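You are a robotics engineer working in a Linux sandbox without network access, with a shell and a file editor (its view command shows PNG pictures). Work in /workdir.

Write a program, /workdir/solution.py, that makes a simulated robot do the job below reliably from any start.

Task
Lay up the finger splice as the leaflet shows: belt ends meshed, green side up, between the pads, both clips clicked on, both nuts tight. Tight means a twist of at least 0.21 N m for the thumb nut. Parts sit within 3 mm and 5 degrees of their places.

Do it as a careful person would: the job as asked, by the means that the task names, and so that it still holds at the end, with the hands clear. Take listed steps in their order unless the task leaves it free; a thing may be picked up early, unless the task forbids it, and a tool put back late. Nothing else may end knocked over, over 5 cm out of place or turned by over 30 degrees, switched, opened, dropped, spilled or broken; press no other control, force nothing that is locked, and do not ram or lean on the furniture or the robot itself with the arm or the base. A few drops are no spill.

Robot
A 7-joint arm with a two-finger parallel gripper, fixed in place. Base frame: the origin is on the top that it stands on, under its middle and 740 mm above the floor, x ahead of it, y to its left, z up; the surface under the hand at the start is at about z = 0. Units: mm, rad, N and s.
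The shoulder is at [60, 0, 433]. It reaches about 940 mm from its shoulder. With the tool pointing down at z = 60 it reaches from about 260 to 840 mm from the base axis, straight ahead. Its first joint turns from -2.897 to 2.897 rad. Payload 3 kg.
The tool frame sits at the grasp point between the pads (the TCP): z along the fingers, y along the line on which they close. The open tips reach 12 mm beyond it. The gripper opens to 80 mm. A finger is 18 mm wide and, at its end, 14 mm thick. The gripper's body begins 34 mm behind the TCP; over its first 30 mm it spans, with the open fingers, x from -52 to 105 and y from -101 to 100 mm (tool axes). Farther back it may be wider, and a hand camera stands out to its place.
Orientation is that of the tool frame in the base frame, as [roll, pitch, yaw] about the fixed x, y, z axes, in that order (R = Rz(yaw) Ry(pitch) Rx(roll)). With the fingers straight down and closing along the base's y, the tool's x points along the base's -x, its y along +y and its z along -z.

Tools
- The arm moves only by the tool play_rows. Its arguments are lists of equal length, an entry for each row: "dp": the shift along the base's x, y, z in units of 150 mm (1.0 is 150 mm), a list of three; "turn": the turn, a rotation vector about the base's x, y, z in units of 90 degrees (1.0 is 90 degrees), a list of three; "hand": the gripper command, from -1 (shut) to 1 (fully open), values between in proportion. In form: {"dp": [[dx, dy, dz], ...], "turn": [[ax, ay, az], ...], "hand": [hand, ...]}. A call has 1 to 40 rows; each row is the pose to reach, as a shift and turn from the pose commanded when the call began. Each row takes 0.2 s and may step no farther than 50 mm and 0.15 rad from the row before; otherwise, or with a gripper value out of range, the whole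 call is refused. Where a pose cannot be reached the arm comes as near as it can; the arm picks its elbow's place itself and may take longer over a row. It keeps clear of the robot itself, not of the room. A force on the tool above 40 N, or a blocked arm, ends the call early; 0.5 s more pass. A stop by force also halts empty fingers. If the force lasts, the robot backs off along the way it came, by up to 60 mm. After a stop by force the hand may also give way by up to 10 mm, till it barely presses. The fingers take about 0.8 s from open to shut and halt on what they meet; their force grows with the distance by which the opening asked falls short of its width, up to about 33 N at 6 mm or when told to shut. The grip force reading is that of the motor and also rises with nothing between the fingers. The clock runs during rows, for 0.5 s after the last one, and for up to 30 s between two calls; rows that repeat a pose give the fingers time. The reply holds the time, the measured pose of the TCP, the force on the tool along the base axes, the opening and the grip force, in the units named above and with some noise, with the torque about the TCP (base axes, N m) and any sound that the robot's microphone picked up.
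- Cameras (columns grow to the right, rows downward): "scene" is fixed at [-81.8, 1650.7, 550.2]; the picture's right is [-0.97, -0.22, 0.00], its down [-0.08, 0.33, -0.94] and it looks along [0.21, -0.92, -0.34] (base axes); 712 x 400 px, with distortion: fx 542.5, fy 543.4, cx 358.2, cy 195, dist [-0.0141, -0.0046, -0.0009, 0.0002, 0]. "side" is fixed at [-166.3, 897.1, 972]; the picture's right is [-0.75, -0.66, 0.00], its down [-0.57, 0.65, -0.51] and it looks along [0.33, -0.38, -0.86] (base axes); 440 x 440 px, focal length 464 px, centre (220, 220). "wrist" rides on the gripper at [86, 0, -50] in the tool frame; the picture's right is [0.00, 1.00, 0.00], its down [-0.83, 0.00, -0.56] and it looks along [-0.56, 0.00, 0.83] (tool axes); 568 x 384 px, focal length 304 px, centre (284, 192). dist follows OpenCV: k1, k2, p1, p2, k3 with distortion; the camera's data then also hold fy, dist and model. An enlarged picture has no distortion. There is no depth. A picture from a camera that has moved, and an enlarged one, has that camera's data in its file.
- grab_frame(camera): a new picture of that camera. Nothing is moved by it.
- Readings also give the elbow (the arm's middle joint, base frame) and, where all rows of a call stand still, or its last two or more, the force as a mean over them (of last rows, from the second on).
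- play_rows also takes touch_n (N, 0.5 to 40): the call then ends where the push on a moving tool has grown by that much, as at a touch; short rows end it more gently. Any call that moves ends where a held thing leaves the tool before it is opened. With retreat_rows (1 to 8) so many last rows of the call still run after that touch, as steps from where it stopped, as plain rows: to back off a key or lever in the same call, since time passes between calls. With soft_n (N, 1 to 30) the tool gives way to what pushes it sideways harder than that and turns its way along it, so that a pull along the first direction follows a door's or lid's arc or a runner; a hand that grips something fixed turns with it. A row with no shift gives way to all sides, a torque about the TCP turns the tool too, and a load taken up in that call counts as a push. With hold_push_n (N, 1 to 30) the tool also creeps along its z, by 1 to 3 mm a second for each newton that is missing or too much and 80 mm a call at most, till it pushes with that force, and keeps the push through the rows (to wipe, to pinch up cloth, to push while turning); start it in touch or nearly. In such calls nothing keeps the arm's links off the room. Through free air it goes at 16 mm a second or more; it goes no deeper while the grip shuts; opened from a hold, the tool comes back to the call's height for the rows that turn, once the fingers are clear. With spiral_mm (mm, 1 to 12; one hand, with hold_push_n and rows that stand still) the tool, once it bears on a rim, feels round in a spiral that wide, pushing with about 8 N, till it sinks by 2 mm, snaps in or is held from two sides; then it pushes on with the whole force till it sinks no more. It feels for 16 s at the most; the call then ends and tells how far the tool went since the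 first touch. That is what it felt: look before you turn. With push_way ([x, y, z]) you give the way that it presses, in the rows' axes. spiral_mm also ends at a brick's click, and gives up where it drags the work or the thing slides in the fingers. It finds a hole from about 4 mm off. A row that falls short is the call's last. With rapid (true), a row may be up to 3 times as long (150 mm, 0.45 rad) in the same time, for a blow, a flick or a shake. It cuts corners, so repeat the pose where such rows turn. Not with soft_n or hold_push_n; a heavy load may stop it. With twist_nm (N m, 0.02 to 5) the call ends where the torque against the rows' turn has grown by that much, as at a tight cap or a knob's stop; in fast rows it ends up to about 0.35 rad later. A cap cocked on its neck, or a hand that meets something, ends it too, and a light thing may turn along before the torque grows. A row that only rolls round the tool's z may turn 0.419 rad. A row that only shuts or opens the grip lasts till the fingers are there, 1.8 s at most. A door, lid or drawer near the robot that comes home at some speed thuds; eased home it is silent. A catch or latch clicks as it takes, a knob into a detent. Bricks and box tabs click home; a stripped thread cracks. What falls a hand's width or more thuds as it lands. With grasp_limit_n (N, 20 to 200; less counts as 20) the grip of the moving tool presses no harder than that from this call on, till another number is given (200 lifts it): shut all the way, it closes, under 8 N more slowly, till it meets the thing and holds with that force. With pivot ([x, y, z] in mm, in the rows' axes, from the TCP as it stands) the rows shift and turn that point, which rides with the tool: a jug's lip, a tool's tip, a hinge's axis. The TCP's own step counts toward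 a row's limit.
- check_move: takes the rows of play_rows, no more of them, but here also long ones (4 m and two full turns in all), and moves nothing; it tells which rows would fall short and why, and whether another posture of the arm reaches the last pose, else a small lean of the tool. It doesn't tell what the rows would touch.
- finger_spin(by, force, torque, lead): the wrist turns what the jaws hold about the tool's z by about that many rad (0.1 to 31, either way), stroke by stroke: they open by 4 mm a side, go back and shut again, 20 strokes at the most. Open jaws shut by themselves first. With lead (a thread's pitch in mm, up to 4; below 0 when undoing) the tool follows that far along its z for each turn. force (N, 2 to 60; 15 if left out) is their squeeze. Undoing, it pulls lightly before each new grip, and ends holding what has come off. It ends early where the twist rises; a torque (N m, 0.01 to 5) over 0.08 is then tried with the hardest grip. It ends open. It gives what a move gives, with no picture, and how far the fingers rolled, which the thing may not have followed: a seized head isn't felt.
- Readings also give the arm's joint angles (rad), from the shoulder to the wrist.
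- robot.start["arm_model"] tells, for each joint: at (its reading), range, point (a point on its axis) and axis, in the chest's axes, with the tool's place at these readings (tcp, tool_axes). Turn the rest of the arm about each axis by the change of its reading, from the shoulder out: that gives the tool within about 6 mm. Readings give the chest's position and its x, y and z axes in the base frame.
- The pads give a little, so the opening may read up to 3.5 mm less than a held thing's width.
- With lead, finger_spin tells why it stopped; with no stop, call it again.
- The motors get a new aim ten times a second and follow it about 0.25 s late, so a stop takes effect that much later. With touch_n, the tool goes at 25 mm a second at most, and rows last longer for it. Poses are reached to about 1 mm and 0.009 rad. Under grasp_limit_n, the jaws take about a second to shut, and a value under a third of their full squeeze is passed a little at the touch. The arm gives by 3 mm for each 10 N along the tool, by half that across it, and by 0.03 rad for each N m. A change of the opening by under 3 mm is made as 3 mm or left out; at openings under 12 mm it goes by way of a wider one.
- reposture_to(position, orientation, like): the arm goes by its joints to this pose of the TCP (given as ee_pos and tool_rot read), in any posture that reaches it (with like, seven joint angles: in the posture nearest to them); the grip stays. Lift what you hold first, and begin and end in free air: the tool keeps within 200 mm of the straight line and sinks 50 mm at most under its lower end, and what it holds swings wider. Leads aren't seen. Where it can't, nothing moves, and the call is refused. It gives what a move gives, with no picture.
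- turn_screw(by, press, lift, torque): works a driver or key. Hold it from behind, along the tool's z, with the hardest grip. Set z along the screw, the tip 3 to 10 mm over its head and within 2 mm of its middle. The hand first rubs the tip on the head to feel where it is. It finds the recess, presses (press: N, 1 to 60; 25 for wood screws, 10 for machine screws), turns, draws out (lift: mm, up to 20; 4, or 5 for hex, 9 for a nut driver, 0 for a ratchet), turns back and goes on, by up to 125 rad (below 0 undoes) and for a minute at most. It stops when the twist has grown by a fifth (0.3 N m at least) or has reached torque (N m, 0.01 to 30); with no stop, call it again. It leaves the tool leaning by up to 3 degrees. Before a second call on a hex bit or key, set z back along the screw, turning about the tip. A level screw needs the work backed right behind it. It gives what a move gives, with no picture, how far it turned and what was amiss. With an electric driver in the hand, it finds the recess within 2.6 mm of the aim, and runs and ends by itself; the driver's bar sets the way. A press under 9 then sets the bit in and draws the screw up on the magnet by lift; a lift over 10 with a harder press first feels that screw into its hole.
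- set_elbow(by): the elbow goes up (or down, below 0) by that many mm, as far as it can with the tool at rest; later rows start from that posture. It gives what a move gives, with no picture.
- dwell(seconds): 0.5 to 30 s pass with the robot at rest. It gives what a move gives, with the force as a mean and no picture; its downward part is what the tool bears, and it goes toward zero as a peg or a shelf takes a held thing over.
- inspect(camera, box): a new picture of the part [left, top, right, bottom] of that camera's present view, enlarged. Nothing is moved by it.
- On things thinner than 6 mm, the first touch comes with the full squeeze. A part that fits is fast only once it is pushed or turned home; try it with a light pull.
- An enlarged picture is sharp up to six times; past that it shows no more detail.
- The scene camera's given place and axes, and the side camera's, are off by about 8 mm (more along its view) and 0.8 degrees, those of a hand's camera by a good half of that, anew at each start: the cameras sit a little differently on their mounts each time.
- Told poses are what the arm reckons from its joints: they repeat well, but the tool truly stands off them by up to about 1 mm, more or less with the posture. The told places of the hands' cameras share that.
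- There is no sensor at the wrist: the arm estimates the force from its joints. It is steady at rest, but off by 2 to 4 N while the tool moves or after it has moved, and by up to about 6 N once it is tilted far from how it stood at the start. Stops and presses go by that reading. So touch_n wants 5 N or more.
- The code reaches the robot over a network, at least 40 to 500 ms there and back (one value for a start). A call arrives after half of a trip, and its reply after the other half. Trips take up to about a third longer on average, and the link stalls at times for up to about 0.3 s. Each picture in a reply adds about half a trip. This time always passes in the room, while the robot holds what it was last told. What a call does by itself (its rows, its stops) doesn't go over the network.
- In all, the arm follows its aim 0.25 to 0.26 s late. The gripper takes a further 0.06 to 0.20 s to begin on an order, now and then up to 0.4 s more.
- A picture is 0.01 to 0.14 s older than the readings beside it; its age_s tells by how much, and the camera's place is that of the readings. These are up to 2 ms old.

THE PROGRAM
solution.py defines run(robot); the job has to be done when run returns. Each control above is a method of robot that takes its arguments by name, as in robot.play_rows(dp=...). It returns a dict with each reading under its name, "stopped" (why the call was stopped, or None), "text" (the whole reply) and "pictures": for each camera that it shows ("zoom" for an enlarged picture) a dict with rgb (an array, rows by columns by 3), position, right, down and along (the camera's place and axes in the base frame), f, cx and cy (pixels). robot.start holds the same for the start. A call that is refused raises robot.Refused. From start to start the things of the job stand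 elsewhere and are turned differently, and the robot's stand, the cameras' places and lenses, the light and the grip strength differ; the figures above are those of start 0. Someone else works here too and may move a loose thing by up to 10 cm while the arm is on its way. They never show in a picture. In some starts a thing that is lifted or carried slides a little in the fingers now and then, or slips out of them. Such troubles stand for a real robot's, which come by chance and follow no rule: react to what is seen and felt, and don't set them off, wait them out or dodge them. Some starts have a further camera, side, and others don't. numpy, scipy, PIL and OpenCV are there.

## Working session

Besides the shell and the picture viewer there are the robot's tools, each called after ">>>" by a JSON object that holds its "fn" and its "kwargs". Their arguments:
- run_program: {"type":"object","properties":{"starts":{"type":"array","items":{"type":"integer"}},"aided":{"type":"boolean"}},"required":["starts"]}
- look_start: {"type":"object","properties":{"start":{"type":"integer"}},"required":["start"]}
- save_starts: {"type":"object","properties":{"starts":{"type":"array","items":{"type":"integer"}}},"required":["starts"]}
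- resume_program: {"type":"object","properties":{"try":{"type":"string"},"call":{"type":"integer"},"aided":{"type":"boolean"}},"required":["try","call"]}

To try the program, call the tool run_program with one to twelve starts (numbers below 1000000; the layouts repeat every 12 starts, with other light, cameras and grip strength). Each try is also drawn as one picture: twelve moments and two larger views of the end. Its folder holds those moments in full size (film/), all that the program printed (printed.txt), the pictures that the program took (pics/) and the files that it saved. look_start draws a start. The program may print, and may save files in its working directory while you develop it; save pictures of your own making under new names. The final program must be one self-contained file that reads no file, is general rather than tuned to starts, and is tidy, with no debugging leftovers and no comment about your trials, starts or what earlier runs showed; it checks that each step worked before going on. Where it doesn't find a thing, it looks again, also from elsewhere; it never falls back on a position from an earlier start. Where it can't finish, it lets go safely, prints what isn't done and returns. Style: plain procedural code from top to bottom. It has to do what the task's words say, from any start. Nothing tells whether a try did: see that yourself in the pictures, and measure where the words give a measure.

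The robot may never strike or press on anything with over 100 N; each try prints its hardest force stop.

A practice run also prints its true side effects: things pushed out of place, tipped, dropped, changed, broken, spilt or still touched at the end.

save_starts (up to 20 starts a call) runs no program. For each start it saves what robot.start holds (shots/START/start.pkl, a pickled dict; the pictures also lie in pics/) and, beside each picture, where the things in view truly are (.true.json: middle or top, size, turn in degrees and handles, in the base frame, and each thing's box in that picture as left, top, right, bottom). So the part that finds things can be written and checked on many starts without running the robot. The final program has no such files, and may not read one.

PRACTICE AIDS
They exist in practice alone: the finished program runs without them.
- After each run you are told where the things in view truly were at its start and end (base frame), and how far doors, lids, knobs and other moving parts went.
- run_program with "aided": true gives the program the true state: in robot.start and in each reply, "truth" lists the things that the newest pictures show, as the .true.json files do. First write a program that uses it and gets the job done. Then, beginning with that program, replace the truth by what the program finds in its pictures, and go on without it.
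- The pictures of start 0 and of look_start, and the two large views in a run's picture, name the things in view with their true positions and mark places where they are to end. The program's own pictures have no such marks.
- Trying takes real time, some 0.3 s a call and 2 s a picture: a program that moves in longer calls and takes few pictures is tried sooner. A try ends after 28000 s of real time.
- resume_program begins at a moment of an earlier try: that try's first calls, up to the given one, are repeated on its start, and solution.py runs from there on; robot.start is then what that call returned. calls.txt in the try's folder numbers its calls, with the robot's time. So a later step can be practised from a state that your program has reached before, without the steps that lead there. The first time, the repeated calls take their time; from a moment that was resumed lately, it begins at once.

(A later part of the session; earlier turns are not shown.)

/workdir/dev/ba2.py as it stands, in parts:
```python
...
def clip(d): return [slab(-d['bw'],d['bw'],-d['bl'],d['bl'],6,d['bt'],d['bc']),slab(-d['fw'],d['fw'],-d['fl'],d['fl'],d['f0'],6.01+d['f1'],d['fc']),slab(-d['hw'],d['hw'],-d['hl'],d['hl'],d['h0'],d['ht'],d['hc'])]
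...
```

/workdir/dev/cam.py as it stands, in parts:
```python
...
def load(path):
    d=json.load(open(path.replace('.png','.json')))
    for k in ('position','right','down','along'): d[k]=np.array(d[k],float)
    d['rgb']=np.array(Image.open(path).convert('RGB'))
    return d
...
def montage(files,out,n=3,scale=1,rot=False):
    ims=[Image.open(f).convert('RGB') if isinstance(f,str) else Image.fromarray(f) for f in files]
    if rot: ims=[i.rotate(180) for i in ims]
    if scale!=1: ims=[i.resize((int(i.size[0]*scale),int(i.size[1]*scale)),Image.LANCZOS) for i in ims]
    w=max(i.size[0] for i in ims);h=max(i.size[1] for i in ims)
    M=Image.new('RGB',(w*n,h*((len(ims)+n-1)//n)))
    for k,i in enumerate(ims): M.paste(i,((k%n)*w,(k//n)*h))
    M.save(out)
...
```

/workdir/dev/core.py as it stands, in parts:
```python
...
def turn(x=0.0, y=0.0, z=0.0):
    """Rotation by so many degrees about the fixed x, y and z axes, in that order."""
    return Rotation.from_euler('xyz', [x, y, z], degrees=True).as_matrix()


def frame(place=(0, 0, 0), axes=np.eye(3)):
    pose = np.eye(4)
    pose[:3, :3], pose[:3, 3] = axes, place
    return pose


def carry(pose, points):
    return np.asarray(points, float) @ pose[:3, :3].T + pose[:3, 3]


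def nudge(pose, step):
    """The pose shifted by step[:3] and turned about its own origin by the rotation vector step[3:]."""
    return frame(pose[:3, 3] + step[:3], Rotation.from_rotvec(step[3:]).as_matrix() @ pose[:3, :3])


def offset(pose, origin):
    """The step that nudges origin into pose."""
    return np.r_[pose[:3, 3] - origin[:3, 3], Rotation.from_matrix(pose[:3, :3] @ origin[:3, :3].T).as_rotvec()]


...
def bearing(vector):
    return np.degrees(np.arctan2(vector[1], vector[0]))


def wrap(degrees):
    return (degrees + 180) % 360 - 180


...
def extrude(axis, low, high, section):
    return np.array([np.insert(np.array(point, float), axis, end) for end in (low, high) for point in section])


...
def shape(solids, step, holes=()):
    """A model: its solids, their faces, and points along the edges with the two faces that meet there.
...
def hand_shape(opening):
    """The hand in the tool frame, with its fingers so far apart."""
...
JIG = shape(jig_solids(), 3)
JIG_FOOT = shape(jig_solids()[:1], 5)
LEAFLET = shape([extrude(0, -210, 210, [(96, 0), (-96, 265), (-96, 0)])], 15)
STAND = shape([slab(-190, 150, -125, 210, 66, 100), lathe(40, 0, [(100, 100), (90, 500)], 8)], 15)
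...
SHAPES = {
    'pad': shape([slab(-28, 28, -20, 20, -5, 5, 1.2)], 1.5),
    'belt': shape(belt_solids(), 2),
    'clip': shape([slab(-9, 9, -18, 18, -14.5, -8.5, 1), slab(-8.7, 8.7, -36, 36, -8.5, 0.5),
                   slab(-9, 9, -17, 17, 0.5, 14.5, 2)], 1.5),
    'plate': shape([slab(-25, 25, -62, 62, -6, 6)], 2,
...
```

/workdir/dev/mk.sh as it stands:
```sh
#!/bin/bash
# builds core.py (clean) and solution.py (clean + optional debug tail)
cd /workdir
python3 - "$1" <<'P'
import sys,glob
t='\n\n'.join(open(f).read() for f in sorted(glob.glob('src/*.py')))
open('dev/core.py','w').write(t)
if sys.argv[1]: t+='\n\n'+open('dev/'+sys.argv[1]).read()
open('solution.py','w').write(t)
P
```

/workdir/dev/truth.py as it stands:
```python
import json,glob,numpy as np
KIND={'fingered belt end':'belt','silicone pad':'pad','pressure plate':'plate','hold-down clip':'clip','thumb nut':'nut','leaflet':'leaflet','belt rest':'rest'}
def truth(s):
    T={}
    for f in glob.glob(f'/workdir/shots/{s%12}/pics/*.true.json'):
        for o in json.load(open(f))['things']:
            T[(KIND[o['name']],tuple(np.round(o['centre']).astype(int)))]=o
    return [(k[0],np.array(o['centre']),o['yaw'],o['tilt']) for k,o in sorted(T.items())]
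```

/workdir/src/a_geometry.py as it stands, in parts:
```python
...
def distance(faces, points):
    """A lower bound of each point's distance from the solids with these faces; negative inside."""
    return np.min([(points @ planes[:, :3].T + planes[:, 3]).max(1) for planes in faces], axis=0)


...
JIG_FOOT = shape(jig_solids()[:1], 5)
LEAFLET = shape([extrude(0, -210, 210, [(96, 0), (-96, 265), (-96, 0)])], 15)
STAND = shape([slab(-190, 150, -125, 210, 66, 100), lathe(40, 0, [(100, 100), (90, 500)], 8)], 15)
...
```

```bash
cd /workdir; cat > src/b_vision.py <<'E'
# ---------------------------------------------------------------- pictures

def camera_pose(picture):
    return frame(picture['position'], np.c_[picture['right'], picture['down'], picture['along']])


def make_view(cell, picture):
    """A wrist picture with all that is needed to measure in it."""
    told = camera_pose(picture)
    rgb = picture['rgb'].astype(np.float32)
    return dict(rgb=rgb, soft=cv2.GaussianBlur(16 * np.sqrt(rgb), (0, 0), 0.8), f=picture['f'],
                centre=np.array([picture['cx'], picture['cy']], float), told=told, pose=told @ cell['mount'],
                tool=told @ inv(cell['told_mount']), opening=round(cell['opening']))


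def project(view, points):
    local = carry(inv(view['pose']), points)
    return view['centre'] + view['f'] * local[..., :2] / np.maximum(local[..., 2:], 1.0)


def on_level(view, pixel, height):
    """Where the ray through a pixel meets the level of that height."""
    ray = view['pose'][:3, :3] @ np.r_[(pixel - view['centre']) / view['f'], 1]
    return view['pose'][:3, 3] + ray * (height - view['pose'][2, 3]) / min(ray[2], -1e-3)


def in_picture(view, pixels, border=3):
    return ((pixels > border) & (pixels < np.array(view['rgb'].shape[1::-1]) - border)).all(-1)


def sample(image, pixels):
    pixels = (pixels - 0.5).astype(np.float32)
    return cv2.remap(image, pixels[..., 0], pixels[..., 1], cv2.INTER_LINEAR, borderMode=cv2.BORDER_REPLICATE)


def silhouette(view, solids, pose):
    mask = np.zeros(view['rgb'].shape[:2], np.uint8)
    for solid in solids:
        pixels = np.clip(project(view, carry(pose, solid)) - 0.5, -20000, 20000)
        cv2.fillConvexPoly(mask, cv2.convexHull(np.int32(pixels * 16)), 1, shift=4)
    return mask


def hidden(faces, points, eye, grow):
    """Which points these solids, grown by so much, hide from the eye."""
    result = np.zeros(len(points), bool)
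    for planes in faces:
        rate = (eye - points) @ planes[:, :3].T
        share = (grow - points @ planes[:, :3].T - planes[:, 3]) / np.where(np.abs(rate) < 1e-9, 1e-9, rate)
        result |= np.where(rate < 0, share, 0).max(1).clip(0) < np.where(rate >= 0, share, 1).min(1)
    return result


# ---------------------------------------------------------------- fitting a model to the edges in pictures

def visible_edges(model, pose, view, others):
    """The model's outline and sharp edges in this view, as points and tangents in the base frame."""
    eye = view['pose'][:3, 3]
    local_eye = carry(inv(pose), eye)
    facing = np.einsum('nkj,nj->nk', model['normals'], local_eye - model['points']) > 0
    sharp = (model['normals'][:, 0] * model['normals'][:, 1]).sum(1) < 0.6
    points = carry(pose, model['points'])
    keep = np.nonzero(((facing[:, 0] != facing[:, 1]) | (facing[:, 0] & sharp)) & in_picture(view, project(view, points)))[0]
    keep = keep[~hidden(model['faces'], model['points'][keep], local_eye, -0.05)]
    blockers = [(hand_shape(view['opening'])['faces'][:4], view['tool'], 2.5)]
    for faces, place, grow in blockers + [(other['faces'], place, -0.3) for other, place in others]:
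        keep = keep[~hidden(faces, carry(inv(place), points[keep]), carry(inv(place), eye), grow)]
    return points[keep], model['tangents'][keep] @ pose[:3, :3].T


def match_edges(view, points, tangents, reach):
    """Looks across each edge point, so many pixels far, for the edge in the picture.

    Gives the directions across, how far off the edge was found, and its strength.
    """
    pixels = project(view, points)
    along = project(view, points + tangents) - pixels
    along /= np.maximum(norm(along, axis=1, keepdims=True), 1e-9)
    across = along[:, ::-1] * (-1, 1)
    steps = np.arange(-reach - 1, reach + 1.01, 0.5)
    line = pixels[:, None] + across[:, None] * steps[:, None]
    profile = sum(sample(view['soft'], line + along[:, None] * side) for side in (-1.5, 0, 1.5)) / 3
    slope = norm(profile[:, 2:] - profile[:, :-2], axis=2)
    before, here, after = slope[:, :-2], slope[:, 1:-1], slope[:, 2:]
    merit = np.where((here >= before) & (here > after), np.sqrt(here) * np.exp(-1.4 * (steps[2:-2] / reach) ** 2), 0)
    best = np.arange(len(points)), merit.argmax(1)
    fine = 0.25 * (before - after)[best] / np.minimum((before - 2 * here + after)[best], -1e-6)
    found = merit[best] > 0
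    return across, np.where(found, steps[2:-2][best[1]] + fine, 0), np.where(found, here[best], 0)


def fit(model, pose, views, slack, reaches, others=()):
    """Fits the pose to the pictures; slack says how far it may be off, in mm and rad along the base axes.

    Gives the pose and the share of the visible edge points that the pictures bear out.
    """
    guess, weight, support = pose, np.diag(1 / np.array(slack, float) ** 2), 0.0
    for reach in reaches:
        rows = []
        for view in views:
            points, tangents = visible_edges(model, pose, view, others)
            if len(points):
                across, miss, strength = match_edges(view, points, tangents, reach)
                local = carry(inv(view['pose']), points)
                pull = np.c_[across, -(across * local[:, :2]).sum(1) / local[:, 2]] * view['f'] / local[:, 2:]
                pull = pull @ view['pose'][:3, :3].T
                rows.append(np.c_[pull, np.cross(points - pose[:3, 3], pull), miss, strength])
        if sum(map(len, rows)) < 12:
            return pose, 0.0
        rows = np.concatenate(rows)
        effect, miss, strength = rows[:, :6], rows[:, 6], rows[:, 7]
        step = np.zeros(6)
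        for _ in range(5):
            trust = np.clip((strength - 1.5) / 10, 0, 1) / (1 + ((miss - effect @ step) / (0.3 * reach)) ** 2) / reach
            step = np.linalg.solve(effect.T @ (effect * trust[:, None]) + weight,
                                   effect.T @ (miss * trust) - weight @ offset(pose, guess))
        pose = nudge(pose, step)
        support = np.mean((np.abs(miss - effect @ step) < 0.9) & (strength > 3))
    return pose, support


# ---------------------------------------------------------------- finding the jig and the leaflet

def bench_colour(views):
    pixels = np.concatenate([view['rgb'][:280].reshape(-1, 3) for view in views])
    return np.median(pixels[pixels.sum(1) > np.percentile(pixels.sum(1), 85)], axis=0)


def find_jig(views):
    """The dark foot with its two bright beds, matched in each view as if seen from straight above."""
    x, y = np.meshgrid(np.arange(-300, 1000, 4.0), np.arange(-900, 900, 4.0))
    grid = np.stack([x, y, np.full_like(x, 18)], -1)
    patch = np.stack(np.meshgrid(np.arange(-200, 201, 4.0), np.arange(-200, 201, 4.0)), -1)
    best, best_support = None, 0.45
    for view in views:
        pixels = project(view, grid)
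        plan = np.where(in_picture(view, pixels), sample(view['soft'].mean(2), pixels), np.float32(170))
        guesses = []
        for yaw in range(0, 180, 4):
            u, v = np.abs(patch @ turn(z=yaw)[:2, :2]).transpose(2, 0, 1)
            foot, beds = (u < 175) & (v < 66), (u > 46) & (u < 145) & (v < 14)
            dark, bright = foot & ~beds, (u < 190) & (v < 85) & ~foot | beds
            merit = cv2.matchTemplate(plan, np.float32(bright / bright.sum() - dark / dark.sum()), cv2.TM_CCORR)
            row, column = np.unravel_index(merit.argmax(), merit.shape)
            guesses.append((merit.max(), x[row, column] + 200, y[row, column] + 200, yaw))
        _, x0, y0, yaw = max(guesses)
        pose = frame((x0, y0, 0), turn(z=bearing((x0, y0)) + wrap(2 * (yaw - bearing((x0, y0)))) / 2))
        slack = (20, 20, 10, 0.01, 0.01, 0.1)
        pose, _ = fit(JIG_FOOT, pose, [view], slack, (6, 4, 3))
        pose, support = fit(JIG, pose, [view], slack, (2, 2))
        support *= in_picture(view, project(view, carry(pose, JIG_FOOT['points']))).mean()
        if support > best_support:
            best, best_support = pose, support
    return best


def find_leaflet(cell, views):
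    """The cream, printed panel that stands beside the jig and faces it."""
    u, v = np.meshgrid(np.linspace(-200, 200, 15), np.linspace(0.03, 0.97, 11))
    face = np.stack([u, 96 - 192 * v, 265 * v], -1).reshape(-1, 3)
    poses = [cell['jig'] @ frame(axes=turn(z=side)) @ frame((along, -apart, 0), turn(z=skew))
             for side in (0, 180) for along in range(-300, 301, 20) for apart in range(200, 421, 15) for skew in (-8, 0, 8)]
    points = np.array([carry(pose, face) for pose in poses])
    merit = 0
    for view in views:
        colour = cv2.blur(view['rgb'], (5, 5)) / cell['white'] + 0.01
        warmth = np.log(colour[..., 0] / colour[..., 2])
        printed = cv2.blur(np.float32(cv2.morphologyEx(view['soft'].mean(2), cv2.MORPH_BLACKHAT, np.ones((5, 5))) > 12), (15, 15))
        panel = 0.5 * ((warmth > 0.035) & (warmth < 0.2)) + 0.5 * (printed > 0.03) - 0.45
        pixels = project(view, points)
        merit = merit + (sample(np.float32(panel), pixels) * in_picture(view, pixels)).sum(1)
    if merit.max() < 15:
        return None
    return fit(LEAFLET, poses[merit.argmax()], views, (20, 20, 3, 0.003, 0.003, 0.1), (10, 6, 4, 3))[0]


# ---------------------------------------------------------------- finding the loose parts

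HUES = {'pad': (-12, 22), 'belt': (125, 160), 'clip': (42, 62), 'nut': (35, 45)}

# The ways a part may lie: its turn about x and y, the height of its middle, and the yaws that look different.
LIES = {
    'pad': [(0, 0, 5, 180), (90, 0, 20, 180)],
    'belt': [(0, 0, 16.5, 360), (0, 0, 2.5, 360)],
    'clip': [(0, 0, 14.5, 180), (0, 90, 9, 360), (0, 180, 14.5, 180)],
    'nut': [(0, 0, 9, 1), (0, 180, 9, 1), (0, 90, 15, 360)],
}


def colour_mask(cell, view, kind):
    hue, saturation, value = cv2.split(cv2.cvtColor(np.float32(view['rgb'] / cell['white']), cv2.COLOR_RGB2HSV))
    low, high = HUES[kind]
    return ((hue - low) % 360 < high - low) & (saturation > (0.3 if kind == 'belt' else 0.42)) & (value > 0.38)


def open_pixels(cell, view):
    """Where a loose part could show: not behind the fingers, the stand or the leaflet, nor on a part in its place."""
    covered = silhouette(view, hand_shape(view['opening'])['solids'][:4], view['tool'])
    for model, pose in cell['tall'] + cell['laid']:
        if carry(inv(view['pose']), carry(pose, model['solids'][0]))[:, 2].min() > -200:
            covered |= silhouette(view, model['solids'], pose)
    return cv2.dilate(covered, np.ones((5, 5))) == 0


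def overlap(cell, view, kind, pose, free):
    """How well the part's silhouette and its colour agree, and how much of it is in sight."""
    model = SHAPES[kind]
    outline = silhouette(view, model['solids'], pose) > 0
    near = cv2.dilate(np.uint8(outline), np.ones((9, 9))) > 0
    colour = colour_mask(cell, view, kind) & near
    agreement = (outline & colour & free).sum() / max(((outline | colour) & free).sum(), 1)
    pixels = project(view, carry(pose, model['points']))
    return agreement, (in_picture(view, pixels) & (sample(np.float32(free), pixels[None])[0] > 0.5)).mean()


def blob_guesses(view, kind, evidence, pixel):
    """For each way to lie, the poses whose silhouettes best explain the colour around this pixel."""
    model = SHAPES[kind]
    size = model['radius'] * view['f'] / carry(inv(view['pose']), on_level(view, pixel, 10))[2]
    zoom = 32 / size
    grid = np.stack(np.meshgrid(np.arange(144) - 71.5, np.arange(144) - 71.5), -1) / zoom + pixel
    patch = sample(evidence, grid) * in_picture(view, grid, 0)
    small = dict(view, rgb=np.zeros((96, 96)), f=view['f'] * zoom, centre=(view['centre'] - pixel) * zoom + 48)
    guesses = []
    for roll, pitch, height, span in LIES[kind]:
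        trials = []
        for yaw in range(0, span, 10):
            axes = turn(roll, pitch, yaw)
            outline = silhouette(small, model['solids'], frame(on_level(view, pixel, height), axes))
            merit = cv2.matchTemplate(patch, np.float32(outline), cv2.TM_CCORR)
            shift = (np.array(np.unravel_index(merit.argmax(), merit.shape)[::-1]) - 24) / zoom
            trials.append((merit.max(), yaw, frame(on_level(view, pixel + shift, height), axes)))
        first = max(trials)
        guesses += [first] + sorted(trial for trial in trials if abs(wrap(trial[1] - first[1])) > 135)[-1:]
    best = max(guess[0] for guess in guesses)
    return [pose for merit, _, pose in guesses if merit > 0.8 * best]


def plate_guesses(view, free):
    """Poses of the plate from pairs of dark holes that lie as far apart as its own."""
    grey = view['soft'].mean(2)
    width = int(24 * view['f'] / view['pose'][2, 3]) | 1
    pits = (grey < 0.85 * cv2.morphologyEx(grey, cv2.MORPH_CLOSE, np.ones((width, width)))) & free
    _, _, stats, centres = cv2.connectedComponentsWithStats(np.uint8(pits))
    holes = []
    for area, pixel in zip(stats[1:, cv2.CC_STAT_AREA], centres[1:] + 0.5):
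        point = on_level(view, pixel, 12)
        if 20 < area * (norm(point - view['pose'][:3, 3]) / view['f']) ** 2 < 220:
            holes.append(point)
    return [frame((a + b) / 2 - (0, 0, 6), turn(z=bearing(a - b) + 90))
            for a, b in itertools.combinations(holes, 2) if abs(norm(a - b) - 96) < 8]


def spot_parts(cell, view, kind):
    """The loose parts of one kind in a view, as (quality, pose), the best first."""
    free = open_pixels(cell, view)
    if kind == 'plate':
        guesses = plate_guesses(view, free)
    else:
        colour = colour_mask(cell, view, kind) & free
        _, _, stats, centres = cv2.connectedComponentsWithStats(cv2.morphologyEx(np.uint8(colour), cv2.MORPH_CLOSE, np.ones((3, 3))))
        guesses = []
        for area, pixel in zip(stats[1:, cv2.CC_STAT_AREA], centres[1:] + 0.5):
            point = on_level(view, pixel, 10)
            share = area * (norm(point - view['pose'][:3, 3]) / view['f'] / SHAPES[kind]['radius']) ** 2
            if 0.25 < share < 6 and norm(point[:2]) < 1050:
                guesses += blob_guesses(view, kind, np.float32(2.0 * colour - free), pixel)
    found = []
    for pose in guesses:
        pixels = view['f'] / norm(pose[:3, 3] - view['pose'][:3, 3])
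        reaches = [max(2, round(pixels * reach)) for reach in (5, 3, 2, 1)]
        pose, support = fit(SHAPES[kind], pose, [view], (20, 20, 1, 0.004, 0.004, 0.3), reaches, obstacles(cell, False))
        agreement, in_sight = (support, 1) if kind == 'plate' else overlap(cell, view, kind, pose, free)
        if agreement > 0.6 and in_sight > 0.4:
            found.append((agreement + 0.5 * support + 0.2 * in_sight + 0.04 * (pose[2, 2] > 0.9), pose))
    return distinct(found)


def distinct(found):
    """Of sightings (quality, pose) at one place only the best, and the best of all first."""
    result = []
    for quality, pose in sorted(found, key=lambda sighting: -sighting[0]):
        if all(norm(pose[:2, 3] - other[:2, 3]) > 24 for _, other in result):
            result.append((quality, pose))
    return result


def obstacles(cell, loose=True):
    things = [(JIG, cell['jig'])] + cell['tall'] + cell['laid']
    return things + [(SHAPES[part['kind']], part['pose']) for part in cell['loose'] if loose]
E
dev/mk.sh; cat > dev/t_survey.py <<'E'
import sys,glob,pickle,time; sys.path.insert(0,'/workdir/dev')
from core import *
import cam
from truth import truth
np.set_printoptions(precision=1,suppress=True)
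def draw(v,things,k=1):
    im=cv2.resize(v['rgb'].astype(np.uint8),None,fx=k,fy=k,interpolation=cv2.INTER_CUBIC)
    for m,p in things:
        for u in project(v,visible_edges(m,p,v,[])[0])*k: im[int(u[1]),int(u[0])]=(255,0,255)
    return im
if __name__=='__main__':
  ims=[]
  for s in map(int,sys.argv[1:]):
    t0=time.time()
    o=pickle.load(open(f'/workdir/runs/009_start{s}/survey.pkl','rb'))
    cell=dict(mount=np.eye(4),told_mount=frame((86,0,-50),np.array([[0,-.8274,-.5615],[1,0,0],[0,-.5615,.8274]])),opening=0,laid=[],loose=[],tall=[(STAND,np.eye(4))])
    V=[make_view(cell,r['pictures']['wrist']) for r in o]
    cell['white']=bench_colour(V);cell['jig']=find_jig(V)
    lf=find_leaflet(cell,V);cell['tall'].append((LEAFLET,lf));rel=inv(cell['jig'])@lf
    T=truth(s)
    print(s,'jig',cell['jig'][:3,3],round(bearing(cell['jig'][:3,0]),1),'leaf',lf[:2,3],rel[:2,3],round(bearing(rel[:3,0]),1),[c[:2] for k,c,_,_ in T if k=='leaflet'],round(time.time()-t0,1))
    th=[]
    line=''
    for kind in SHAPES:
        F=distinct([x for v in V for x in spot_parts(cell,v,kind)])
        n=sum(k==kind for k,*_ in T)
        if len(F)!=n: line+=f' !!{kind} {len(F)}/{n}'
        for q,p in F:
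            th.append((SHAPES[kind],p))
            e,c,y,t=min((norm(c[:2]-p[:2,3]),tuple(c),y,t) for k,c,y,t in T if k==kind)
            R=turn(0,t,y);a=np.degrees(np.arccos(np.clip(R[:,2]@p[:3,2],-1,1)));b=wrap(bearing(p[:3,1])-bearing(R[:,1]))
            if kind!='belt': b=wrap(2*b)/2
            line+=f' {kind[:2]} {q:.2f}/{e:.0f}'+(f'/tilt{a:.0f}' if a>10 else '')+(f'/yaw{b:.0f}' if abs(b)>5 and kind!='nut' else '')+(f'/z{p[2,3]:.0f}' if abs(p[2,3]-c[2])>5 else '')
    print('  ',line,round(time.time()-t0,1))
    ims+=[draw(v,th+[(JIG_FOOT,cell['jig']),(LEAFLET,lf)]) for v in V]
  cam.montage(ims[:12],'/workdir/pics/m.png',4,0.8)
E
python3 dev/t_survey.py 12 13 14 15 16 17 18 19 20 21 22 23
```

```text
12 jig [230.4 453.   -0.7] 90.2 leaf [573.2 450.8] [  -3.1 -342.8] -8.4 [array([567., 428.])] 0.6
    pa 1.58/3 pa 1.56/2 !!belt 1/2 be 1.52/13/z3 !!clip 5/2 cl 1.39/4 cl 1.38/9/tilt90/z9 cl 1.04/1148/tilt90/yaw-72/z9 cl 0.94/1012/yaw-40 cl 0.88/983/tilt180/yaw-81 pl 1.57/4 nu 1.39/3 nu 1.32/3 3.6
13 jig [484.8 230.6  -0.6] 45.1 leaf [745.5  -1.5] [  19.8 -348.5] -0.3 [array([739.,  -7.])] 0.7
    pa 1.60/4 pa 1.60/5 be 1.51/21/z3 be 1.48/14/z3 !!clip 4/2 cl 1.40/9 cl 1.33/9/tilt90/yaw6/z14 cl 1.07/1181/tilt44/yaw-44 cl 1.06/1066/tilt29/yaw-29 !!plate 2/1 pl 1.59/5 pl 1.29/513/yaw-61 nu 1.38/5 nu 1.33/5 4.9Traceback (most recent call last):
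  File "/workdir/dev/t_survey.py", line 19, in <module>
    lf=find_leaflet(cell,V);cell['tall'].append((LEAFLET,lf));rel=inv(cell['jig'])@lf
                                                                  ~~~~~~~~~~~~~~~~^~~
ValueError: matmul: Input operand 1 does not have enough dimensions (has 0, gufunc core with signature (n?,k),(k,m?)->(n?,m?) requires 1)
```

```bash
cd /workdir; cat > dev/t_leaf.py <<'E'
import sys,glob,pickle,time; sys.path.insert(0,'/workdir/dev')
from core import *
import cam
ims=[]
for s in (12,14,15,21):
    o=pickle.load(open(f'/workdir/runs/009_start{s}/survey.pkl','rb'))
    cell=dict(mount=np.eye(4),told_mount=frame((86,0,-50),np.array([[0,-.8274,-.5615],[1,0,0],[0,-.5615,.8274]])),opening=0,laid=[],loose=[],tall=[(STAND,np.eye(4))])
    V=[make_view(cell,r['pictures']['wrist']) for r in o]
    cell['white']=bench_colour(V); print(find_jig(V)[:3,3])
    view=V[1]
    colour = cv2.blur(view['rgb'], (5, 5)) / cell['white'] + 0.01
    warmth = np.log(colour[..., 0] / colour[..., 2])
    printed = cv2.blur(np.float32(cv2.morphologyEx(view['soft'].mean(2), cv2.MORPH_BLACKHAT, np.ones((5, 5))) > 12), (15, 15))
    g=lambda a:np.repeat(np.uint8(np.clip(a,0,1)*255)[...,None],3,2)
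    ims+=[np.uint8(view['rgb']),g(warmth*5+.3),g(printed*3)]
cam.montage(ims,'/workdir/pics/m.png',3,0.8)
E
python3 dev/t_leaf.py
```

```text
[230.39335372 452.99546311  -0.7177275 ]
[477.35114969 152.84792127  -0.80990531]
[470.35964842 158.3161677  -10.31573292]
[ 457.28075683 -221.90663056   -7.1011239 ]
```

View /workdir/pics/m.png

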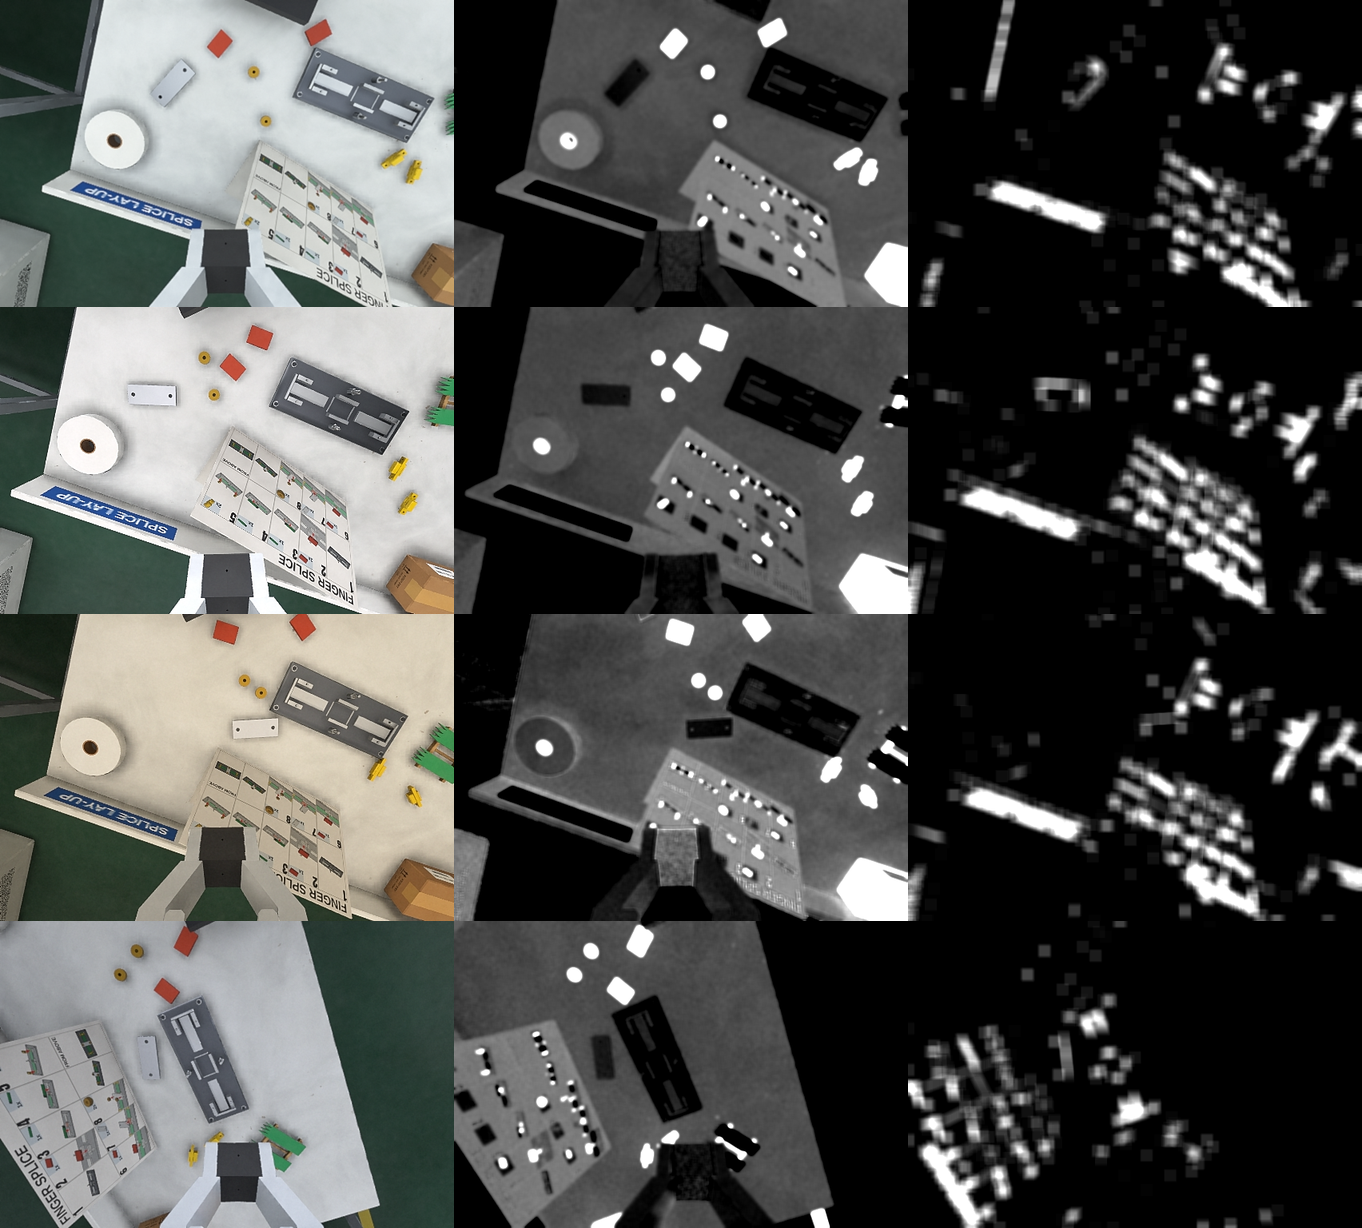

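```bash
cd /workdir; python3 - <<'E'
import sys,glob,pickle,time; sys.path.insert(0,'/workdir/dev')
from core import *
from truth import truth
from t_survey import draw
import cam
ims=[]
for s in range(12,24):
    o=pickle.load(open(f'/workdir/runs/009_start{s}/survey.pkl','rb'))
    cell=dict(mount=np.eye(4),told_mount=frame((86,0,-50),np.array([[0,-.8274,-.5615],[1,0,0],[0,-.5615,.8274]])),opening=0,laid=[],loose=[],tall=[(STAND,np.eye(4))])
    V=[make_view(cell,r['pictures']['wrist']) for r in o]
    cell['white']=bench_colour(V); J=cell['jig']=find_jig(V)
    lf=find_leaflet(cell,V)
    L=[frame(c*[1,1,0],turn(z=y+180)) for k,c,y,_ in truth(s) if k=='leaflet']
    f=lambda p:(round(p[0,3]),round(p[1,3]),round(bearing(p[:3,0]),1))
    print(s,f(J),J[2,3].round(1),f(inv(J)@lf) if lf is not None else None,[f(inv(J)@l) for l in L])
    if s in (13,14): ims+=[draw(v,[(JIG_FOOT,J),(LEAFLET,L[0])]) for v in V[1:3]]
cam.montage(ims,'/workdir/pics/m.png',2,1)
E
```

```text
12 (230, 453, np.float64(90.2)) -0.7 (-3, -343, np.float64(-8.4)) [(-26, -337, np.float64(-11.2))]
13 (485, 231, np.float64(45.1)) -0.6 (20, -349, np.float64(-0.3)) [(11, -348, np.float64(-1.1))]
14 (477, 153, np.float64(45.7)) -0.8 None [(-57, -285, np.float64(-11.7))]
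15 (470, 158, np.float64(45.1)) -10.3 (-56, -339, np.float64(-7.9)) [(-58, -336, np.float64(-5.1))]
16 (420, 86, np.float64(44.9)) -0.2 (111, -368, np.float64(-2.8)) []
17 (482, 155, np.float64(44.5)) -6.0 (56, -362, np.float64(-0.4)) []
18 (406, 88, np.float64(44.4)) -5.8 (-74, -381, np.float64(-0.0)) [(-78, -374, np.float64(0.6))]
19 (238, 452, np.float64(89.4)) 2.7 (-30, -353, np.float64(-0.1)) []
20 (487, 304, np.float64(44.8)) -6.6 (79, -367, np.float64(0.8)) []
21 (457, -222, np.float64(-0.1)) -7.1 None []
22 (485, 162, np.float64(45.1)) -3.9 (38, -350, np.float64(0.2)) [(21, -348, np.float64(2.9))]
23 (452, -231, np.float64(-0.4)) -7.8 (-63, -275, np.float64(8.5)) []
```

View /workdir/pics/m.png

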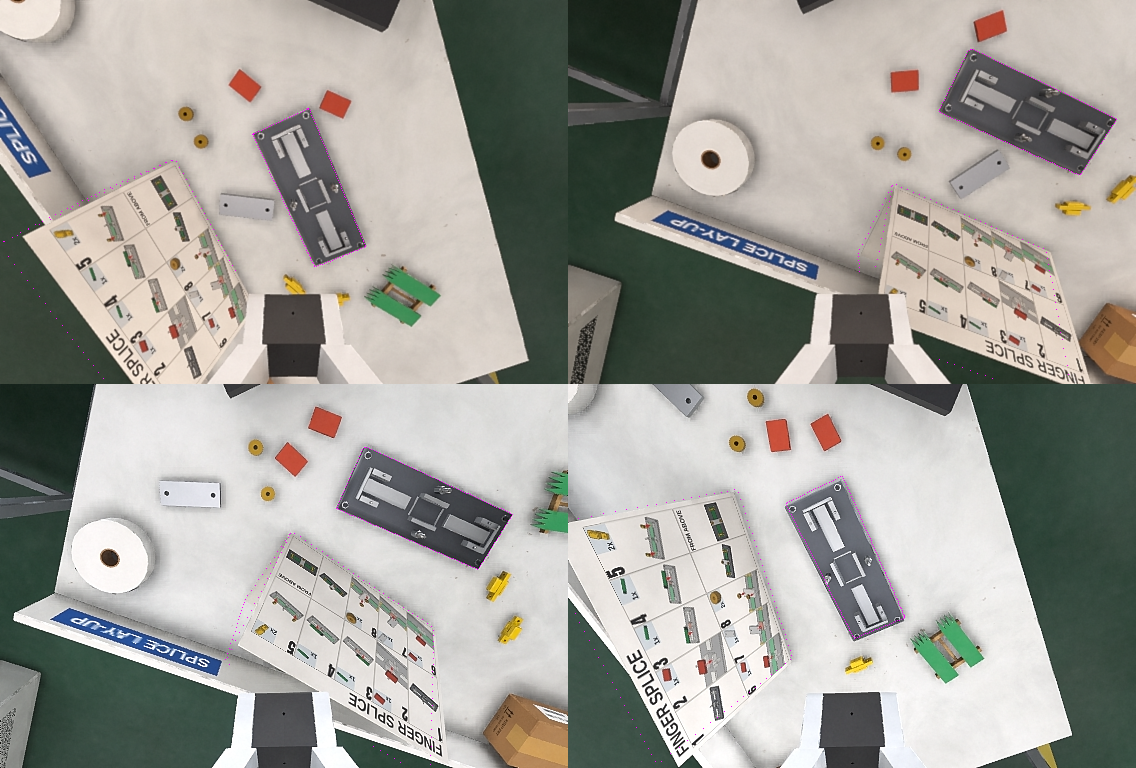

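```bash
cd /workdir; python3 - <<'E'
import sys,glob,pickle,time; sys.path.insert(0,'/workdir/dev')
from core import *
from truth import truth
from t_survey import draw
import cam
ims=[]
LF=shape([extrude(0, -210, 210, [(90, 0), (-44, 265), (-96, 0)])], 5)
for s in (13,14,21):
    o=pickle.load(open(f'/workdir/runs/009_start{s}/survey.pkl','rb'))
    cell=dict(mount=np.eye(4),told_mount=frame((86,0,-50),np.array([[0,-.8274,-.5615],[1,0,0],[0,-.5615,.8274]])),opening=0,laid=[],loose=[],tall=[(STAND,np.eye(4))])
    V=[make_view(cell,r['pictures']['wrist']) for r in o]
    cell['white']=bench_colour(V); J=cell['jig']=find_jig(V)
    L=[frame(c*[1,1,0],turn(z=y+180)) for k,c,y,_ in truth(s) if k=='leaflet'] or [J@frame((0,-330,0))]
    u, v = np.meshgrid(np.linspace(-200, 200, 15), np.linspace(0.03, 0.97, 11))
    face = np.stack([u, 90 - 134 * v, 265 * v], -1).reshape(-1, 3)
    for view in V:
        colour = cv2.blur(view['rgb'], (5, 5)) / cell['white'] + 0.01
        warmth = np.log(colour[..., 0] / colour[..., 2])
        printed = cv2.blur(np.float32(cv2.morphologyEx(view['soft'].mean(2), cv2.MORPH_BLACKHAT, np.ones((5, 5))) > 12), (15, 15))
        px=project(view,carry(L[0],face))[None];ok=in_picture(view,px)
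        if ok.any(): print(s,ok.sum(),np.percentile(sample(np.float32(warmth),px)[ok],[10,50,90]),np.mean(sample(printed,px)[ok]>.03))
    if s in (13,14): ims+=[draw(v,[(LF,L[0])]) for v in V[1:3]]
cam.montage(ims,'/workdir/pics/m.png',2,1)
E
```

```text
13 37 [-0.   0.1  0.1] 0.4864864864864865
13 158 [0.  0.1 0.1] 0.7088607594936709
13 165 [0.  0.1 0.1] 0.7212121212121212
13 34 [0.1 0.1 0.1] 0.6176470588235294
14 82 [-0.  0.  0.] 0.7926829268292683
14 165 [-0.  0.  0.] 0.8848484848484849
14 165 [-0.  0.  0.] 0.7636363636363637
14 30 [-0.   0.   0.1] 0.9
21 162 [-0.1  0.   0. ] 0.5493827160493827
21 156 [-0.  0.  0.] 0.6538461538461539
21 3 [0. 0. 0.] 0.3333333333333333
```

View /workdir/pics/m.png

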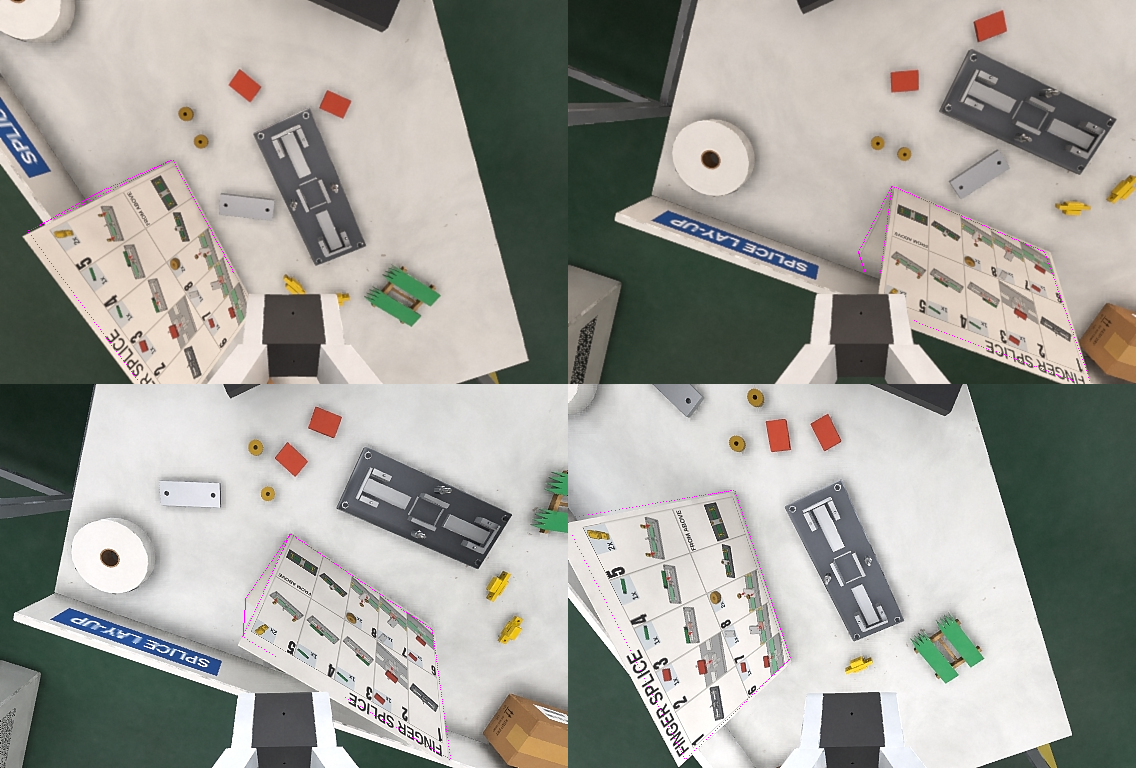

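```bash
cd /workdir; python3 - <<'E'
import re
p='src/a_geometry.py';t=open(p).read()
t=t.replace("[(96, 0), (-96, 265), (-96, 0)])], 15)","[(92, 0), (-64, 265), (-96, 0)])], 10)")
open(p,'w').write(t)
p='src/b_vision.py';t=open(p).read()
t=t.replace("96 - 192 * v","92 - 156 * v").replace("for skew in (-8, 0, 8)","for skew in (-12, -6, 0, 6, 12)")
t=t.replace("panel = 0.5 * ((warmth > 0.035) & (warmth < 0.2)) + 0.5 * (printed > 0.03) - 0.45","panel = 0.5 * ((warmth > 0.02) & (warmth < 0.2)) + 0.7 * (printed > 0.03) - 0.45")
t=t.replace('''    near = cv2.dilate(np.uint8(outline), np.ones((9, 9))) > 0
    colour = colour_mask(cell, view, kind) & near
    agreement = (outline & colour & free).sum() / max(((outline | colour) & free).sum(), 1)
''','''    near = cv2.dilate(np.uint8(outline), np.ones((13, 13))) > 0
    colour = colour_mask(cell, view, kind) & near
    agreement = (outline & colour & free).sum() / max(((outline | colour) & free).sum(), 1)
    around = view['rgb'][near & free & ~outline] / cell['white']
    if np.sum(around.min(1) > 0.75 * around.max(1)) < 0.5 * len(around):
        agreement = 0.0
''').replace('''    """How well the part's silhouette and its colour agree, and how much of it is in sight."""''','''    """How well the part's silhouette and its colour agree against a grey ground, and how much of it is in sight."""''')
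open(p,'w').write(t)
E
dev/mk.sh; sed -i "s/cam.montage(ims\[:12\]/cam.montage(ims[-12:]/" dev/t_survey.py; python3 dev/t_survey.py 12 14 15 16 17 19 20 22 23 18 21 13
```

```text
12 jig [230.4 453.   -0.7] 90.2 leaf [564.3 433.6] [ -20.3 -333.9] -11.1 [array([567., 428.])] 0.9
    pa 1.58/3 pa 1.56/2 !!belt 1/2 be 1.52/13/z3 cl 1.39/4 cl 1.38/9/tilt90/z9 pl 1.57/4 nu 1.39/3 nu 1.32/3 4.4
14 jig [477.4 152.8  -0.8] 45.7 leaf [646.6 -88.2] [ -54.1 -289.5] -11.7 [array([641., -87.])] 0.8
    pa 1.66/6 pa 1.65/7 !!belt 3/2 be 1.60/10/z3 be 1.55/23/z3 be 0.99/36/yaw34/z3 !!clip 3/2 cl 1.47/16 cl 1.46/6 cl 1.01/1217/tilt66/yaw66 pl 1.68/5 nu 1.47/7 nu 1.44/6 5.2
15 jig [470.4 158.3 -10.3] 45.1 leaf [ 668.4 -116.9] [ -55.2 -334.5] -7.3 [array([ 668., -120.])] 0.9
    pa 1.62/9 pa 1.60/10 be 1.53/9/z3 be 1.52/10/z3 !!clip 3/2 cl 1.42/17 cl 1.34/14 cl 1.02/1150/tilt113/yaw67 !!plate 3/1 pl 1.47/13 pl 1.19/101/yaw64 pl 1.15/981/yaw-18 nu 1.45/11 nu 1.42/8 7.4
16 jig [419.7  85.9  -0.2] 44.9 leaf [757.5 -91.2] [ 114.6 -363.8] -6.5 [] 0.8
    pa 1.62/9 pa 1.61/9 be 1.57/11/z3 be 1.54/34/yaw179/z3 !!clip 3/2 cl 1.50/7 cl 1.47/13 cl 1.11/1092/tilt90/yaw-15/z14 !!plate 2/1 pl 1.69/10 pl 1.16/658/yaw-58 nu 1.45/9 nu 1.44/10 5.6
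17 jig [482.3 154.5  -6. ] 44.5 leaf [768.2 -58.2] [  54.8 -352.2] -0.4 [] 0.8
    pa 1.51/2 pa 1.51/1 be 1.47/7/z2 be 1.41/16/z3 !!clip 3/2 cl 1.25/11/tilt90/z14 cl 1.21/8 cl 1.05/1221/tilt117/yaw63 pl 1.58/2 nu 1.23/2 nu 1.22/2 3.7
19 jig [237.5 452.4   2.7] 89.4 leaf [574.3 428.6] [ -20.4 -337. ] 1.1 [] 0.9
    pa 1.59/3 pa 1.59/6 be 1.52/21/z3 be 1.48/11 !!clip 3/2 cl 1.40/11 cl 1.33/13 cl 1.08/1217/tilt90/yaw68/z9 !!plate 2/1 pl 1.66/9 pl 1.27/1428/yaw-52 nu 1.40/5 nu 1.36/7 4.6
20 jig [486.9 303.7  -6.6] 44.8 leaf [797.9  99.2] [  76.7 -364.2] 1.4 [] 0.9
    pa 1.57/10 pa 1.56/10 be 1.49/5 be 1.47/10/z2 cl 1.46/8 cl 1.37/7 pl 1.47/8 nu 1.39/9 nu 1.37/8 5.6
22 jig [485.2 162.   -3.9] 45.1 leaf [758.9 -57.3] [  37.9 -348.7] 1.1 [array([747., -69.])] 0.9
    pa 1.59/7 pa 1.58/6 !!belt 3/2 be 1.54/16/z3 be 1.47/9/z2 be 0.98/41/yaw35/z2 cl 1.41/2/tilt90/z14 cl 1.35/7 !!plate 2/1 pl 1.57/7 pl 1.18/461/yaw20 nu 1.33/7 nu 1.32/5 5.3
23 jig [ 451.9 -231.3   -7.8] -0.4 leaf [ 385.8 -498.6] [ -64.1 -267.8] 6.3 [] 0.8
    pa 1.56/4 pa 1.54/3 be 1.53/8/z3 be 1.44/9/z2 cl 1.34/8 cl 1.30/8 !!plate 2/1 pl 1.23/1 pl 1.19/210/yaw-71 nu 1.38/3 nu 1.29/4 4.0
18 jig [406.   87.5  -5.8] 44.4 leaf [ 612.1 -234.8] [ -78.5 -374.6] -1.2 [array([ 612., -234.])] 0.8
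    pa 1.60/7 pa 1.58/6 !!belt 3/2 be 1.56/3/z3 be 1.54/8/z3 be 1.48/23/yaw179/z2 !!clip 3/2 cl 1.44/3 cl 1.40/11 cl 0.98/1078/tilt90/yaw87/z9 pl 1.65/4 nu 1.44/7 nu 1.42/6 4.5
21 jig [ 457.3 -221.9   -7.1] -0.1 leaf [ 434.7 -546. ] [ -22.2 -324.1] -9.6 [] 0.8
    pa 1.55/10 pa 1.55/10 !!belt 4/2 be 1.52/11/z3 be 1.43/27/z3 be 1.39/8/z2 be 1.29/37/yaw-180/z3 !!clip 3/2 cl 1.37/20 cl 1.28/8 cl 0.91/543/yaw68 pl 1.56/15 nu 1.30/11 nu 1.28/10 3.7
13 jig [484.8 230.6  -0.6] 45.1 leaf [743.6   0.3] [  19.6 -345.9] -0.5 [array([739.,  -7.])] 0.8
    pa 1.60/4 pa 1.60/5 be 1.51/21/z3 be 1.48/14/z3 cl 1.40/9 cl 1.33/9/tilt90/yaw6/z14 !!plate 2/1 pl 1.59/5 pl 1.29/513/yaw-61 nu 1.38/5 nu 1.33/5 5.0
```

```bash
cd /workdir; python3 - <<'E'
p='src/b_vision.py';t=open(p).read()
a=t.index('def overlap(');b=t.index('def blob_guesses')
t=t[:a]+'''def likeness(cell, view, kind, pose, free):
    """How well the picture's colours agree with the part's silhouette, and how much of the part is in sight."""
    model = SHAPES[kind]
    pixels = project(view, carry(pose, model['points']))
    in_sight = (in_picture(view, pixels) & (sample(np.float32(free), pixels[None])[0] > 0.5)).mean()
    outline = (silhouette(view, model['solids'], pose) > 0) & free
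    around = (cv2.dilate(np.uint8(outline), np.ones((13, 13))) > 0) & free & ~outline
    colour = view['rgb'] / cell['white']
    floor = (colour.max(2) < 0.42) & (silhouette(view, JIG['solids'], cell['jig']) == 0)
    if outline.sum() < 20 or (floor & around).sum() > 0.2 * around.sum():
        return 0.0, in_sight
    if kind == 'plate':
        face = np.median(colour[outline], axis=0)
        return (np.abs(colour[outline] - face).max(1) < 0.1).mean() * (face[2] > max(0.5, face[0] - 0.01)), in_sight
    coloured = colour_mask(cell, view, kind)
    return (outline & coloured).sum() / (outline.sum() + (around & coloured).sum()), in_sight


'''+t[b:]
t=t.replace('''        agreement, in_sight = (support, 1) if kind == 'plate' else overlap(cell, view, kind, pose, free)
        if agreement > 0.6 and in_sight > 0.4:''','''        agreement, in_sight = likeness(cell, view, kind, pose, free)
        if agreement > 0.6 and in_sight > 0.4 and (kind != 'plate' or support > 0.55):''')
t=t.replace("return distinct(found)","return distinct(kind, found)").replace("def distinct(found):","def distinct(kind, found):")
t=t.replace("if all(norm(pose[:2, 3] - other[:2, 3]) > 24 for _, other in result):","if all(distance(SHAPES[kind]['faces'], carry(inv(other), [pose[:3, 3]]))[0] > 14 or\n               norm(pose[:2, 3] - other[:2, 3]) > SHAPES[kind]['radius'] + 8 for _, other in result):")
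t=t.replace('''        if all(distance(SHAPES[kind]['faces'], carry(inv(other), [pose[:3, 3]]))[0] > 14 or
               norm(pose[:2, 3] - other[:2, 3]) > SHAPES[kind]['radius'] + 8 for _, other in result):''','''        level = [carry(inv(other), [np.r_[pose[:2, 3], other[2, 3]]]) for _, other in result]
        if all(distance(SHAPES[kind]['faces'], point)[0] > 8 for point in level):''')
open(p,'w').write(t)
E
dev/mk.sh; sed -i "s/F=distinct(\[/F=distinct(kind,[/" dev/t_survey.py; python3 dev/t_survey.py 12 14 15 16 17 19 20 22 23 18 21 13 | grep -v jig
```

```text
    pa 1.58/3 pa 1.56/2 !!belt 1/2 be 1.52/13/z3 cl 1.39/4 cl 1.38/9/tilt90/z9 pl 1.55/4 nu 1.39/3 nu 1.32/3 5.4
    pa 1.66/6 pa 1.65/7 be 1.60/10/z3 be 1.55/23/z3 !!clip 3/2 cl 1.47/16 cl 1.46/6 cl 1.46/17 pl 1.59/5 nu 1.47/7 nu 1.44/6 7.5
    pa 1.62/9 pa 1.60/10 be 1.53/9/z3 be 1.52/10/z3 cl 1.42/17 cl 1.34/14 pl 1.42/13 nu 1.45/11 nu 1.42/8 9.9
    pa 1.62/9 pa 1.61/9 be 1.57/11/z3 be 1.54/34/yaw179/z3 cl 1.50/7 cl 1.47/13 pl 1.59/10 nu 1.45/9 nu 1.44/10 8.7
    pa 1.51/2 pa 1.51/1 be 1.47/7/z2 be 1.41/16/z3 cl 1.25/11/tilt90/z14 cl 1.21/8 pl 1.61/4 nu 1.23/2 nu 1.22/2 5.7
    pa 1.59/3 pa 1.59/6 be 1.52/21/z3 be 1.48/11 cl 1.40/11 cl 1.33/13 pl 1.59/9 nu 1.40/5 nu 1.36/7 6.0
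    pa 1.57/10 pa 1.56/10 be 1.49/5 be 1.47/10/z2 cl 1.46/8 cl 1.37/7 pl 1.54/9 nu 1.39/9 nu 1.37/8 7.0
    pa 1.59/7 pa 1.58/6 be 1.54/16/z3 be 1.47/9/z2 cl 1.41/2/tilt90/z14 cl 1.35/7 pl 1.57/12 nu 1.33/7 nu 1.32/5 6.6
    pa 1.56/4 pa 1.54/3 be 1.53/8/z3 be 1.44/9/z2 cl 1.34/8 cl 1.30/8 pl 1.43/2 nu 1.38/3 nu 1.29/4 5.3
    pa 1.60/7 pa 1.58/6 be 1.56/3/z3 be 1.54/8/z3 cl 1.44/3 cl 1.40/11 pl 1.52/4 nu 1.44/7 nu 1.42/6 6.6
    pa 1.55/10 pa 1.55/10 be 1.52/11/z3 be 1.43/27/z3 cl 1.37/20 cl 1.28/8 pl 1.58/15 nu 1.30/11 nu 1.28/10 5.5
    pa 1.60/4 pa 1.60/5 be 1.51/21/z3 be 1.48/14/z3 cl 1.40/9 cl 1.33/9/tilt90/yaw6/z14 pl 1.56/5 nu 1.38/5 nu 1.33/5 7.0
```

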